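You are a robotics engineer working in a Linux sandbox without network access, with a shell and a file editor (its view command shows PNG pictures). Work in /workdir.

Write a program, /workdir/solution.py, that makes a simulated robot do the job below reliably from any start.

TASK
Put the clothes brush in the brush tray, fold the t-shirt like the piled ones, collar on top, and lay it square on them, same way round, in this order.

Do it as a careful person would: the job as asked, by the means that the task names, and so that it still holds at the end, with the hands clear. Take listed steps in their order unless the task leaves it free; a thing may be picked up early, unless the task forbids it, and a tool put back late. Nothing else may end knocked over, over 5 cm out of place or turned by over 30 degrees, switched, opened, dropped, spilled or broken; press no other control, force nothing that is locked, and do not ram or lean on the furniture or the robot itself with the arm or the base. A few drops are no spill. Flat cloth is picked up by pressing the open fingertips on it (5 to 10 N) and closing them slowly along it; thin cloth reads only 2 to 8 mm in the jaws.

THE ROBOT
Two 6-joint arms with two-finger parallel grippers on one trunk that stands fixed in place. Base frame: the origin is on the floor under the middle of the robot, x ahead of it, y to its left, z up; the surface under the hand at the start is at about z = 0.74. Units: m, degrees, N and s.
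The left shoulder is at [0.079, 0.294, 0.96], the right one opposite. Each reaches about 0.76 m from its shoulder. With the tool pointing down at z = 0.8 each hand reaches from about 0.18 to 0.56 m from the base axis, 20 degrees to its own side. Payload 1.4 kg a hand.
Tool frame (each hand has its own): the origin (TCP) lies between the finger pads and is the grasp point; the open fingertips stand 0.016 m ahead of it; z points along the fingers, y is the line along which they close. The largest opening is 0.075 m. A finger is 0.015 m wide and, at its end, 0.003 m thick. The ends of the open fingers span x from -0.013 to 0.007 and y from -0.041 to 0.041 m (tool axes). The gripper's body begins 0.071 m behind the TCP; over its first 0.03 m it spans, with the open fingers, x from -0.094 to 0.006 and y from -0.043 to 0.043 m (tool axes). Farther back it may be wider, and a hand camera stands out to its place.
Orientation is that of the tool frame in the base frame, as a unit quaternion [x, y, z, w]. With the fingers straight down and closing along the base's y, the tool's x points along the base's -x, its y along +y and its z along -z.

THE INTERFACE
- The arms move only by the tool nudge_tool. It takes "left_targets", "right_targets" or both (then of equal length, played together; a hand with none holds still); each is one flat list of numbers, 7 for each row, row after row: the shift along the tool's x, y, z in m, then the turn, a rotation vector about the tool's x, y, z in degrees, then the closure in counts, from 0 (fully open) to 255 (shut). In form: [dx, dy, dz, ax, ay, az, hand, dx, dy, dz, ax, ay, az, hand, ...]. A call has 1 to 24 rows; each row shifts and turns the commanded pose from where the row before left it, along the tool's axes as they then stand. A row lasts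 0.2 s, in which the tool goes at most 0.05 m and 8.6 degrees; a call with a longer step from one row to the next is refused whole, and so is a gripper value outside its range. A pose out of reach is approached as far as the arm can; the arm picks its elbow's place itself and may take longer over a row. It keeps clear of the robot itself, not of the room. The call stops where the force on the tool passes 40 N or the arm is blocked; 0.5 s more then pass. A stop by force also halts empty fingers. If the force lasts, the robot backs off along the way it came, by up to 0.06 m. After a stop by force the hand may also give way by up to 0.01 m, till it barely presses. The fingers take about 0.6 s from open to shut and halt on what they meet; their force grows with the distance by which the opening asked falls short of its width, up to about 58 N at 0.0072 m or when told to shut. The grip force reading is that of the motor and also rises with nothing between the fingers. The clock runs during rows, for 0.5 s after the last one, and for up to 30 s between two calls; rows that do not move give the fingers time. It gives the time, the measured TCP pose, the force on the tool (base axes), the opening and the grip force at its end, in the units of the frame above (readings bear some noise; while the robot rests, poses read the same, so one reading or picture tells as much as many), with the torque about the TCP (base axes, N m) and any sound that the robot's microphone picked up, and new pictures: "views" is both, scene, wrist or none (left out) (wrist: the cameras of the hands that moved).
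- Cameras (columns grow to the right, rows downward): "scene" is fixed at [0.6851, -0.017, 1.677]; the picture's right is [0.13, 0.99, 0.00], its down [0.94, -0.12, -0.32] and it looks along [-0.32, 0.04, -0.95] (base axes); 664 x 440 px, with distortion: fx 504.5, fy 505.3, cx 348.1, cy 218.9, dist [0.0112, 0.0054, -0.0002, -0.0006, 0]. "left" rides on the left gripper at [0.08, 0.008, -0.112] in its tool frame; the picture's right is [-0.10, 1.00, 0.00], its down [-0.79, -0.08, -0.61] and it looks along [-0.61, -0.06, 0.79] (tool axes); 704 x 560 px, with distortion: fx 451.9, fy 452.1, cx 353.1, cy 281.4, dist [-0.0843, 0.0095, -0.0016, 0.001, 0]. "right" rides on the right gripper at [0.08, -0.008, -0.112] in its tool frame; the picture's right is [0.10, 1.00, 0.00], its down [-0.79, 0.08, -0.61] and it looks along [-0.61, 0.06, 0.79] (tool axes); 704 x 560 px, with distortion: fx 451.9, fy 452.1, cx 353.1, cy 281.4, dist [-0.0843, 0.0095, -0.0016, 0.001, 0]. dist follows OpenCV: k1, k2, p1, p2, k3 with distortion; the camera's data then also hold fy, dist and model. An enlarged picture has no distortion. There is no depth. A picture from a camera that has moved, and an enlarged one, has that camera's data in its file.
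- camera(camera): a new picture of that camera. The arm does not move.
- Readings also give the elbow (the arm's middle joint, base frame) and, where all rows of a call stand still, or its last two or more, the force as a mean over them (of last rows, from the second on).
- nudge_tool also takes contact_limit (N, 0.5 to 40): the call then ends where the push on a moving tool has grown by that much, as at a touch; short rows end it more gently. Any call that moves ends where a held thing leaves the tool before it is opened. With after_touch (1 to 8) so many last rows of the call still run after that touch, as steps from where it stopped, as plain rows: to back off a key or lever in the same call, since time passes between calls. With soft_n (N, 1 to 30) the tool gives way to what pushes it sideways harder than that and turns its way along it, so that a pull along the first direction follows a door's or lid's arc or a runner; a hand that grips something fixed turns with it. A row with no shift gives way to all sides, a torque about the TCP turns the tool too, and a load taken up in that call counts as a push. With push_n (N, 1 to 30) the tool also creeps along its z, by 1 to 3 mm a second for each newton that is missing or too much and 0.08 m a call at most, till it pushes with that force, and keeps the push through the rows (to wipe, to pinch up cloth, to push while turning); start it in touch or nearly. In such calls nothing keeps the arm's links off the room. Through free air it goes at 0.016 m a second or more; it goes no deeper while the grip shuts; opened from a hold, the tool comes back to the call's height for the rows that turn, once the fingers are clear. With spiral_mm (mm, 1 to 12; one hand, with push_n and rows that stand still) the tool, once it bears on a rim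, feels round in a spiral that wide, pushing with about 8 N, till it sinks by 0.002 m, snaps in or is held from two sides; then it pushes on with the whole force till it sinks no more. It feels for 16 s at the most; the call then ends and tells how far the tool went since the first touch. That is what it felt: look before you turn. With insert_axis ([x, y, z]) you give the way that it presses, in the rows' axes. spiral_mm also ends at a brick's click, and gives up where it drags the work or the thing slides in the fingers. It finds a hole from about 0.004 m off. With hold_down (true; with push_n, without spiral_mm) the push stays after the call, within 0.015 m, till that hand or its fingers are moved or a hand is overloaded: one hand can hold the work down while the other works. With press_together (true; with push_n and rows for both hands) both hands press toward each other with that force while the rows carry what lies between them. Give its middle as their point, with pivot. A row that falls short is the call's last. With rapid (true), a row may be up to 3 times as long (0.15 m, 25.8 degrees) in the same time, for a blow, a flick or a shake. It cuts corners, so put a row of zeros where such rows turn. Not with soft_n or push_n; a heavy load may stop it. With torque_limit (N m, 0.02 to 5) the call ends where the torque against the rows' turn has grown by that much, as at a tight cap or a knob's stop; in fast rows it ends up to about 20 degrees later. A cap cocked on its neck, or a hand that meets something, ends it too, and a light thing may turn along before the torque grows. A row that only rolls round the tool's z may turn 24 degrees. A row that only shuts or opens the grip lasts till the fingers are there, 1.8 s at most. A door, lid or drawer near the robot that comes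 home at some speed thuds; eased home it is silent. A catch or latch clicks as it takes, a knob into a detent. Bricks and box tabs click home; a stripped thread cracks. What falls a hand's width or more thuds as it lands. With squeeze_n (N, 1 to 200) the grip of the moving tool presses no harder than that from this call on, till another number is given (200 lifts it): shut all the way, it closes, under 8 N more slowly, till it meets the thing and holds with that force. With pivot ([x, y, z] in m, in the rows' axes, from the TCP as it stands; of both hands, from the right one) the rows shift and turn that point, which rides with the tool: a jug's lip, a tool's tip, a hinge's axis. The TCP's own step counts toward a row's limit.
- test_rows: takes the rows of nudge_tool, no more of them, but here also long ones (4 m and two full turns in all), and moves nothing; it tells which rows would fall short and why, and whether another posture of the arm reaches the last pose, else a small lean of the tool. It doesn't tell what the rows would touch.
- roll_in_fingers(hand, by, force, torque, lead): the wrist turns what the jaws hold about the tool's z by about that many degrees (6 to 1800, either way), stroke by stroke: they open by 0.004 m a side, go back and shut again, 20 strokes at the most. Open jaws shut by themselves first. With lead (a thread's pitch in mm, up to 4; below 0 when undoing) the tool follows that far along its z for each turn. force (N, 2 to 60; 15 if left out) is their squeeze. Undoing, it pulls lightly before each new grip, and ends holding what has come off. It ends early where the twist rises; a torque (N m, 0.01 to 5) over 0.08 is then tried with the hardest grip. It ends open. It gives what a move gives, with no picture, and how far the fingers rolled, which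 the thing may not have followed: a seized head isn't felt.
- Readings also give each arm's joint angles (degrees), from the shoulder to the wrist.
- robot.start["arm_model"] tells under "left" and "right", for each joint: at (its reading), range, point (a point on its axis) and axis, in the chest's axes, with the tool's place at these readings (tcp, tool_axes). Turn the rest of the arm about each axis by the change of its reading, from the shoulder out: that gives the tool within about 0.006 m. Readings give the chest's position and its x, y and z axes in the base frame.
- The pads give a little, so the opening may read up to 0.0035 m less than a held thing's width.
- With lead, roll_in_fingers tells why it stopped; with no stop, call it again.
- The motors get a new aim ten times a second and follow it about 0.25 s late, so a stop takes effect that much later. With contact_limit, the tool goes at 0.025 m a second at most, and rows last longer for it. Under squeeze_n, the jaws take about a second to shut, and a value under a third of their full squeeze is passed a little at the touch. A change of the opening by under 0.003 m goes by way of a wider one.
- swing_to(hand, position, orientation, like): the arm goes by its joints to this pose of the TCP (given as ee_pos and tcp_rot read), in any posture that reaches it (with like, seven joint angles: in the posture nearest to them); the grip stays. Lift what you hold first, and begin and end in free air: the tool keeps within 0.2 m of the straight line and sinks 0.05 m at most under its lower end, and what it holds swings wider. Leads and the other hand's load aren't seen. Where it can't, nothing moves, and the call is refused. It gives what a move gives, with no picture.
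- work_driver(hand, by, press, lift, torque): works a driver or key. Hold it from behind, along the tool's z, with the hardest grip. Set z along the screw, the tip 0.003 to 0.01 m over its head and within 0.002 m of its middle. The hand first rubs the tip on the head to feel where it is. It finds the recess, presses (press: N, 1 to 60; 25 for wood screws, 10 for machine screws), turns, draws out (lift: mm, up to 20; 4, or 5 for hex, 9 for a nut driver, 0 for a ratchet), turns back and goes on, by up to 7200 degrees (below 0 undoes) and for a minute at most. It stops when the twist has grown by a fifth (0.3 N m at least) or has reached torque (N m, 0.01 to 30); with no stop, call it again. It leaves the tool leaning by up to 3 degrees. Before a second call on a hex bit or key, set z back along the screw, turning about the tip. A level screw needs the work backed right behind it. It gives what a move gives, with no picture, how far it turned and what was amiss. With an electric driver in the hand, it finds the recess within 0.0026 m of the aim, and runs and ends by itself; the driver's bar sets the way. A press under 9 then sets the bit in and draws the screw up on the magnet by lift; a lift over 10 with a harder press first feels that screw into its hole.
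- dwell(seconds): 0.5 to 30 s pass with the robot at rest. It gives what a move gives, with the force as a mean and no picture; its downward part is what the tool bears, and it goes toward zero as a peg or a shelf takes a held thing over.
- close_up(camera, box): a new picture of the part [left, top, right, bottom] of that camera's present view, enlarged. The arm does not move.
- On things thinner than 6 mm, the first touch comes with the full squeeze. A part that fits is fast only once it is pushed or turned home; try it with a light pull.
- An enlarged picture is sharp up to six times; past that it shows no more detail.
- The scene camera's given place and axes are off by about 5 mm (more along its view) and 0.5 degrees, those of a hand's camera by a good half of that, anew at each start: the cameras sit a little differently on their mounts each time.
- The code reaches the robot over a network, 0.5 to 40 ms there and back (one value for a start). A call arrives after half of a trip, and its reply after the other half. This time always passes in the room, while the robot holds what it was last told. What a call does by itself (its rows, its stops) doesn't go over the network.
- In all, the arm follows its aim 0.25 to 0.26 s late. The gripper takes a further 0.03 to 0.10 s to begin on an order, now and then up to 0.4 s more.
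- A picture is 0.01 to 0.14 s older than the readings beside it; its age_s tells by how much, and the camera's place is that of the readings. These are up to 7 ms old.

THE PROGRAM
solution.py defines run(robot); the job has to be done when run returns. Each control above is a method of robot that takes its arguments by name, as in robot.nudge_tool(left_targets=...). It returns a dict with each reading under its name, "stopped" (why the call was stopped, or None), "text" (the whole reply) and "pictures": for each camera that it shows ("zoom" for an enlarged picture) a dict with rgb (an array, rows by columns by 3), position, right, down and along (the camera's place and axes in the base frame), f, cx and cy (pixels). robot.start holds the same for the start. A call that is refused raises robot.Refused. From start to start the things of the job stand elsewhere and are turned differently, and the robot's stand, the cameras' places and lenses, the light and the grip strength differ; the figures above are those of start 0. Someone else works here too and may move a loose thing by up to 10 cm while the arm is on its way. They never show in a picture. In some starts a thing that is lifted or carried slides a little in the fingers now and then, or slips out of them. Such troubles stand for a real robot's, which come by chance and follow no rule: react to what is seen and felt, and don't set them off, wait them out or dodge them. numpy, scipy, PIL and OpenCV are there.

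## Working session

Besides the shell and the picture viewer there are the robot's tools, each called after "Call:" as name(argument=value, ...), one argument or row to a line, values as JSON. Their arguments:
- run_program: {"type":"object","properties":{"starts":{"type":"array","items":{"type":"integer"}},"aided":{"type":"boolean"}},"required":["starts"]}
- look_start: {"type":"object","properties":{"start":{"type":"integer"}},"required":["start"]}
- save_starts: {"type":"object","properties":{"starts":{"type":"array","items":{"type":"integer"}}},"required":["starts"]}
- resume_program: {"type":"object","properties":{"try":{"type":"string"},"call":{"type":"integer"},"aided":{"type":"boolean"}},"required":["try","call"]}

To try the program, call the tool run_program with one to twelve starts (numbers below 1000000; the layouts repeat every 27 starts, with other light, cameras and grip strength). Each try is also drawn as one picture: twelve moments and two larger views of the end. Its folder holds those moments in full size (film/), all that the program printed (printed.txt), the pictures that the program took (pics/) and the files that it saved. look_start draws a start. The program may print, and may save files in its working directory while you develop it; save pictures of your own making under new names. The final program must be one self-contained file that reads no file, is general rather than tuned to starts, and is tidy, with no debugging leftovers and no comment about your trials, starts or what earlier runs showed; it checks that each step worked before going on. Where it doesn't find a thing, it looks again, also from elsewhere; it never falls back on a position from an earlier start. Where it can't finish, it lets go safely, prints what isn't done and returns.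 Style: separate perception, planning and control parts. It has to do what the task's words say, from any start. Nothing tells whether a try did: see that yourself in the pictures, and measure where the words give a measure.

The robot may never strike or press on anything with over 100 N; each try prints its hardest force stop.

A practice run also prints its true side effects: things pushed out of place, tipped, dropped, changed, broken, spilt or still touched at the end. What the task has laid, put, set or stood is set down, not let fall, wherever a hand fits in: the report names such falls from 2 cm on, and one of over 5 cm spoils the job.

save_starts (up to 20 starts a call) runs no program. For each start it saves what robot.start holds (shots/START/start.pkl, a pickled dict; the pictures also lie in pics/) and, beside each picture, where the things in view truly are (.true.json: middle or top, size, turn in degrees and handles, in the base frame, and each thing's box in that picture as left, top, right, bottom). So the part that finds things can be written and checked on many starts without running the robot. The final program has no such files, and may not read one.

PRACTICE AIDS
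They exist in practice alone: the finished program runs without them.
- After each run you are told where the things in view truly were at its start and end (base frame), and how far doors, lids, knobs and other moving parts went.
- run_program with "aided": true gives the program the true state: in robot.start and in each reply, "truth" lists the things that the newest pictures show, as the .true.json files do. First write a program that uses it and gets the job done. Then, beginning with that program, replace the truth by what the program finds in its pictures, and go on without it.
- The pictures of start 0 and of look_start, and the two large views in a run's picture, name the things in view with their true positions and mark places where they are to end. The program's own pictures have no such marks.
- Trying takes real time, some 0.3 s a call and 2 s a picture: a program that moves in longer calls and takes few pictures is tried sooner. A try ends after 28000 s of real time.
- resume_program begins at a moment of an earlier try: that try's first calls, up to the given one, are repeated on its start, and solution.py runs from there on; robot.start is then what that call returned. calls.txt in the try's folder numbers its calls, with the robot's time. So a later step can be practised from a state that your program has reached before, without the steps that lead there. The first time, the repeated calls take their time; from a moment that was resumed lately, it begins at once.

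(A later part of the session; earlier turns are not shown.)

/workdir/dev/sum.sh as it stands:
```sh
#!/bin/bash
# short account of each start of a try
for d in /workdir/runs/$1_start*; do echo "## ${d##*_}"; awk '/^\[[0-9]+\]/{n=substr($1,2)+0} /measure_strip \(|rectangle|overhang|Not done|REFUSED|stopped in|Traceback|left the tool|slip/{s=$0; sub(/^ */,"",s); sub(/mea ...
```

Call:
run_program(
  starts=[18,19,24,6,20,43,70,71,31],
  aided=true,
)

```text
start 18: the program ran to its end; ended at 158 s after 127 calls; force stops 0; side effects: none; picture: runs/032_start18/film.png
truly, at the start (base frame, m): clothes brush middle [0.47, 0.14, 0.761], turned -25.0 degrees; brush tray top [0.621, -0.244, 0.744], turned -101.0 degrees; purple t-shirt middle [0.469, 0.24, 0.742], its own corners (two of the hem, then the upper outer ends) [[0.209, 0.058, 0.742], [0.209, 0.422, 0.743], [0.596, 0.515, 0.743], [0.596, -0.035, 0.743]], the middle of its top edge [0.693, 0.24, 0.742], 100% lying open; folded purple t-shirt middle [0.333, -0.228, 0.792], turned -91.0 degrees; folded purple t-shirt middle [0.331, -0.228, 0.771], turned -90.0 degrees; folded purple t-shirt middle [0.336, -0.235, 0.75], turned -92.0 degrees
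truly, at the end (base frame, m): clothes brush middle [0.629, -0.247, 0.761], turned 79.0 degrees; brush tray top [0.621, -0.244, 0.744], turned -101.0 degrees; purple t-shirt middle [0.329, -0.223, 0.815], its own corners (two of the hem, then the upper outer ends) [[0.44, -0.137, 0.811], [0.387, -0.334, 0.816], [0.384, -0.212, 0.812], [0.375, -0.264, 0.817]], the middle of its top edge [0.454, -0.223, 0.803], 30% lying open; folded purple t-shirt middle [0.333, -0.228, 0.792], turned -91.0 degrees; folded purple t-shirt middle [0.331, -0.228, 0.771], turned -90.0 degrees; folded purple t-shirt middle [0.336, -0.235, 0.75], turned -92.0 degrees

start 19: the program ran to its end; ended at 157 s after 128 calls; force stops 0; side effects: none; picture: runs/032_start19/film.png
truly, at the start (base frame, m): clothes brush middle [0.47, 0.09, 0.761], turned -25.0 degrees; brush tray top [0.588, -0.279, 0.744], turned -65.0 degrees; purple t-shirt middle [0.469, 0.19, 0.742], its own corners (two of the hem, then the upper outer ends) [[0.209, 0.008, 0.742], [0.209, 0.372, 0.743], [0.596, 0.465, 0.743], [0.596, -0.085, 0.743]], the middle of its top edge [0.693, 0.19, 0.742], 100% lying open; folded purple t-shirt middle [0.326, -0.256, 0.792], turned -90.0 degrees; folded purple t-shirt middle [0.327, -0.255, 0.771], turned -89.0 degrees; folded purple t-shirt middle [0.33, -0.263, 0.75], turned -91.0 degrees
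truly, at the end (base frame, m): clothes brush middle [0.587, -0.267, 0.761], turned -66.0 degrees; brush tray top [0.588, -0.279, 0.744], turned -65.0 degrees; purple t-shirt middle [0.319, -0.25, 0.817], its own corners (two of the hem, then the upper outer ends) [[0.412, -0.187, 0.807], [0.442, -0.34, 0.815], [0.388, -0.253, 0.823], [0.354, -0.282, 0.811]], the middle of its top edge [0.435, -0.244, 0.804], 28% lying open; folded purple t-shirt middle [0.326, -0.256, 0.792], turned -90.0 degrees; folded purple t-shirt middle [0.327, -0.255, 0.771], turned -89.0 degrees; folded purple t-shirt middle [0.33, -0.263, 0.75], turned -91.0 degrees
Not done: laying it square on the pile (it stands out beyond the pile).

start 24: the program ran to its end; ended at 166 s after 129 calls; force stops 0; side effects: none; picture: runs/032_start24/film.png
truly, at the start (base frame, m): clothes brush middle [0.52, 0.09, 0.761], turned -25.0 degrees; brush tray top [0.629, -0.244, 0.744], turned -82.0 degrees; purple t-shirt middle [0.519, 0.19, 0.742], its own corners (two of the hem, then the upper outer ends) [[0.259, 0.008, 0.742], [0.259, 0.372, 0.743], [0.646, 0.465, 0.743], [0.646, -0.085, 0.743]], the middle of its top edge [0.743, 0.19, 0.742], 100% lying open; folded purple t-shirt middle [0.384, -0.266, 0.792], turned -90.0 degrees; folded purple t-shirt middle [0.384, -0.264, 0.771], turned -89.0 degrees; folded purple t-shirt middle [0.387, -0.272, 0.75], turned -91.0 degrees; brush tray middle [0.629, -0.244, 0.752], turned -82.0 degrees
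truly, at the end (base frame, m): clothes brush middle [0.618, -0.217, 0.761], turned -80.0 degrees; brush tray top [0.629, -0.244, 0.744], turned -82.0 degrees; purple t-shirt middle [0.377, -0.255, 0.819], its own corners (two of the hem, then the upper outer ends) [[0.497, -0.199, 0.809], [0.459, -0.305, 0.819], [0.421, -0.224, 0.819], [0.417, -0.31, 0.832]], the middle of its top edge [0.497, -0.266, 0.804], 26% lying open; folded purple t-shirt middle [0.384, -0.266, 0.792], turned -90.0 degrees; folded purple t-shirt middle [0.384, -0.264, 0.771], turned -89.0 degrees; folded purple t-shirt middle [0.387, -0.272, 0.75], turned -91.0 degrees

start 6: the program ran to its end; ended at 177 s after 140 calls; force stops 0; side effects: none; picture: runs/032_start6/film.png
truly, at the start (base frame, m): clothes brush middle [0.47, 0.04, 0.761], turned -25.0 degrees; brush tray top [0.574, -0.296, 0.744], turned -81.0 degrees; purple t-shirt middle [0.469, 0.14, 0.742], its own corners (two of the hem, then the upper outer ends) [[0.209, -0.042, 0.742], [0.209, 0.322, 0.743], [0.596, 0.415, 0.743], [0.596, -0.135, 0.743]], the middle of its top edge [0.693, 0.14, 0.742], 100% lying open; folded purple t-shirt middle [0.333, -0.331, 0.792], turned -92.0 degrees; folded purple t-shirt middle [0.33, -0.332, 0.771], turned -91.0 degrees; folded purple t-shirt middle [0.336, -0.339, 0.75], turned -94.0 degrees; brush tray middle [0.574, -0.296, 0.752], turned -81.0 degrees
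truly, at the end (base frame, m): clothes brush middle [0.569, -0.293, 0.761], turned -81.0 degrees; brush tray top [0.574, -0.296, 0.744], turned -81.0 degrees; purple t-shirt middle [0.324, -0.324, 0.816], its own corners (two of the hem, then the upper outer ends) [[0.445, -0.254, 0.817], [0.432, -0.401, 0.808], [0.384, -0.323, 0.809], [0.369, -0.358, 0.818]], the middle of its top edge [0.441, -0.338, 0.806], 28% lying open; folded purple t-shirt middle [0.333, -0.331, 0.792], turned -92.0 degrees; folded purple t-shirt middle [0.33, -0.332, 0.771], turned -91.0 degrees; folded purple t-shirt middle [0.336, -0.339, 0.75], turned -94.0 degrees

start 20: the program ran to its end; ended at 148 s after 121 calls; force stops 0; side effects: none; picture: runs/032_start20/film.png
truly, at the start (base frame, m): clothes brush middle [0.52, 0.09, 0.761], turned -25.0 degrees; brush tray top [0.643, -0.305, 0.744], turned -102.0 degrees; purple t-shirt middle [0.519, 0.19, 0.742], its own corners (two of the hem, then the upper outer ends) [[0.259, 0.008, 0.742], [0.259, 0.372, 0.743], [0.646, 0.465, 0.743], [0.646, -0.085, 0.743]], the middle of its top edge [0.743, 0.19, 0.742], 100% lying open; folded purple t-shirt middle [0.375, -0.238, 0.792], turned -89.0 degrees; folded purple t-shirt middle [0.376, -0.235, 0.771], turned -87.0 degrees; folded purple t-shirt middle [0.38, -0.243, 0.75], turned -90.0 degrees; brush tray middle [0.643, -0.305, 0.752], turned -102.0 degrees
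truly, at the end (base frame, m): clothes brush middle [0.644, -0.313, 0.761], turned 81.0 degrees; brush tray top [0.643, -0.305, 0.744], turned -102.0 degrees; purple t-shirt middle [0.378, -0.238, 0.814], its own corners (two of the hem, then the upper outer ends) [[0.479, -0.16, 0.804], [0.487, -0.328, 0.811], [0.42, -0.213, 0.807], [0.396, -0.256, 0.811]], the middle of its top edge [0.496, -0.242, 0.801], 29% lying open; folded purple t-shirt middle [0.375, -0.238, 0.792], turned -89.0 degrees; folded purple t-shirt middle [0.376, -0.235, 0.771], turned -87.0 degrees; folded purple t-shirt middle [0.38, -0.243, 0.75], turned -90.0 degrees

start 43: the program ran to its end; ended at 190 s after 153 calls; force stops 0; side effects: none; picture: runs/032_start43/film.png
truly, at the start (base frame, m): clothes brush middle [0.47, 0.037, 0.761], turned -14.0 degrees; brush tray top [0.659, -0.282, 0.744], turned -106.0 degrees; purple t-shirt middle [0.469, 0.14, 0.742], its own corners (two of the hem, then the upper outer ends) [[0.209, -0.042, 0.742], [0.209, 0.322, 0.743], [0.596, 0.415, 0.743], [0.596, -0.135, 0.743]], the middle of its top edge [0.693, 0.14, 0.742], 100% lying open; folded purple t-shirt middle [0.331, -0.314, 0.792], turned -88.0 degrees; folded purple t-shirt middle [0.332, -0.312, 0.771], turned -87.0 degrees; folded purple t-shirt middle [0.336, -0.319, 0.75], turned -90.0 degrees; brush tray middle [0.659, -0.282, 0.752], turned -106.0 degrees
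truly, at the end (base frame, m): clothes brush middle [0.652, -0.262, 0.761], turned 77.0 degrees; brush tray top [0.658, -0.282, 0.744], turned -105.0 degrees; purple t-shirt middle [0.336, -0.325, 0.812], its own corners (two of the hem, then the upper outer ends) [[0.439, -0.202, 0.78], [0.445, -0.424, 0.793], [0.371, -0.346, 0.808], [0.404, -0.347, 0.818]], the middle of its top edge [0.455, -0.342, 0.802], 32% lying open; folded purple t-shirt middle [0.331, -0.314, 0.792], turned -88.0 degrees; folded purple t-shirt middle [0.332, -0.312, 0.771], turned -87.0 degrees; folded purple t-shirt middle [0.336, -0.319, 0.75], turned -90.0 degrees

start 70: the program ran to its end; ended at 189 s after 161 calls; force stops 0; side effects: none; picture: runs/032_start70/film.png
truly, at the start (base frame, m): clothes brush middle [0.47, 0.037, 0.761], turned -14.0 degrees; brush tray top [0.659, -0.282, 0.744], turned -106.0 degrees; purple t-shirt middle [0.469, 0.14, 0.742], its own corners (two of the hem, then the upper outer ends) [[0.209, -0.042, 0.742], [0.209, 0.322, 0.743], [0.596, 0.415, 0.743], [0.596, -0.135, 0.743]], the middle of its top edge [0.693, 0.14, 0.742], 100% lying open; folded purple t-shirt middle [0.331, -0.314, 0.792], turned -88.0 degrees; folded purple t-shirt middle [0.332, -0.312, 0.771], turned -87.0 degrees; folded purple t-shirt middle [0.336, -0.319, 0.75], turned -90.0 degrees; brush tray middle [0.659, -0.282, 0.752], turned -106.0 degrees
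truly, at the end (base frame, m): clothes brush middle [0.652, -0.277, 0.761], turned 67.0 degrees; brush tray top [0.659, -0.282, 0.744], turned -106.0 degrees; purple t-shirt middle [0.322, -0.318, 0.819], its own corners (two of the hem, then the upper outer ends) [[0.39, -0.231, 0.83], [0.401, -0.382, 0.805], [0.357, -0.298, 0.813], [0.368, -0.352, 0.835]], the middle of its top edge [0.436, -0.317, 0.804], 28% lying open; folded purple t-shirt middle [0.331, -0.314, 0.792], turned -88.0 degrees; folded purple t-shirt middle [0.332, -0.312, 0.771], turned -87.0 degrees; folded purple t-shirt middle [0.336, -0.319, 0.75], turned -90.0 degrees

start 71: the program ran to its end; ended at 200 s after 163 calls; force stops 0; side effects: none; picture: runs/032_start71/film.png
truly, at the start (base frame, m): clothes brush middle [0.47, 0.04, 0.761], turned -25.0 degrees; brush tray top [0.644, -0.334, 0.744], turned -93.0 degrees; purple t-shirt middle [0.469, 0.14, 0.742], its own corners (two of the hem, then the upper outer ends) [[0.209, -0.042, 0.742], [0.209, 0.322, 0.743], [0.596, 0.415, 0.743], [0.596, -0.135, 0.743]], the middle of its top edge [0.693, 0.14, 0.742], 100% lying open; folded purple t-shirt middle [0.331, -0.301, 0.792], turned -89.0 degrees; folded purple t-shirt middle [0.332, -0.299, 0.771], turned -88.0 degrees; folded purple t-shirt middle [0.335, -0.307, 0.75], turned -90.0 degrees
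truly, at the end (base frame, m): clothes brush middle [0.634, -0.34, 0.761], turned -83.0 degrees; brush tray top [0.644, -0.334, 0.744], turned -93.0 degrees; purple t-shirt middle [0.338, -0.297, 0.813], its own corners (two of the hem, then the upper outer ends) [[0.478, -0.212, 0.796], [0.429, -0.414, 0.774], [0.393, -0.307, 0.811], [0.373, -0.312, 0.822]], the middle of its top edge [0.452, -0.295, 0.813], 31% lying open; folded purple t-shirt middle [0.331, -0.301, 0.792], turned -89.0 degrees; folded purple t-shirt middle [0.332, -0.299, 0.771], turned -88.0 degrees; folded purple t-shirt middle [0.335, -0.307, 0.75], turned -90.0 degrees

start 31: the program ran to its end; ended at 162 s after 131 calls; force stops 0; side effects: none; picture: runs/032_start31/film.png
truly, at the start (base frame, m): clothes brush middle [0.52, 0.09, 0.761], turned -25.0 degrees; brush tray top [0.721, -0.203, 0.744], turned -82.0 degrees; purple t-shirt middle [0.519, 0.19, 0.742], its own corners (two of the hem, then the upper outer ends) [[0.259, 0.008, 0.742], [0.259, 0.372, 0.743], [0.646, 0.465, 0.743], [0.646, -0.085, 0.743]], the middle of its top edge [0.743, 0.19, 0.742], 100% lying open; folded purple t-shirt middle [0.378, -0.247, 0.792], turned -90.0 degrees; folded purple t-shirt middle [0.378, -0.246, 0.771], turned -88.0 degrees; folded purple t-shirt middle [0.382, -0.253, 0.75], turned -91.0 degrees
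truly, at the end (base frame, m): clothes brush middle [0.679, -0.188, 0.765], turned 98.0 degrees; brush tray top [0.71, -0.208, 0.744], turned -82.0 degrees; purple t-shirt middle [0.376, -0.229, 0.815], its own corners (two of the hem, then the upper outer ends) [[0.489, -0.163, 0.812], [0.487, -0.307, 0.808], [0.432, -0.202, 0.813], [0.42, -0.239, 0.816]], the middle of its top edge [0.498, -0.228, 0.801], 28% lying open; folded purple t-shirt middle [0.378, -0.247, 0.792], turned -90.0 degrees; folded purple t-shirt middle [0.378, -0.246, 0.771], turned -88.0 degrees; folded purple t-shirt middle [0.382, -0.253, 0.75], turned -91.0 degrees
```

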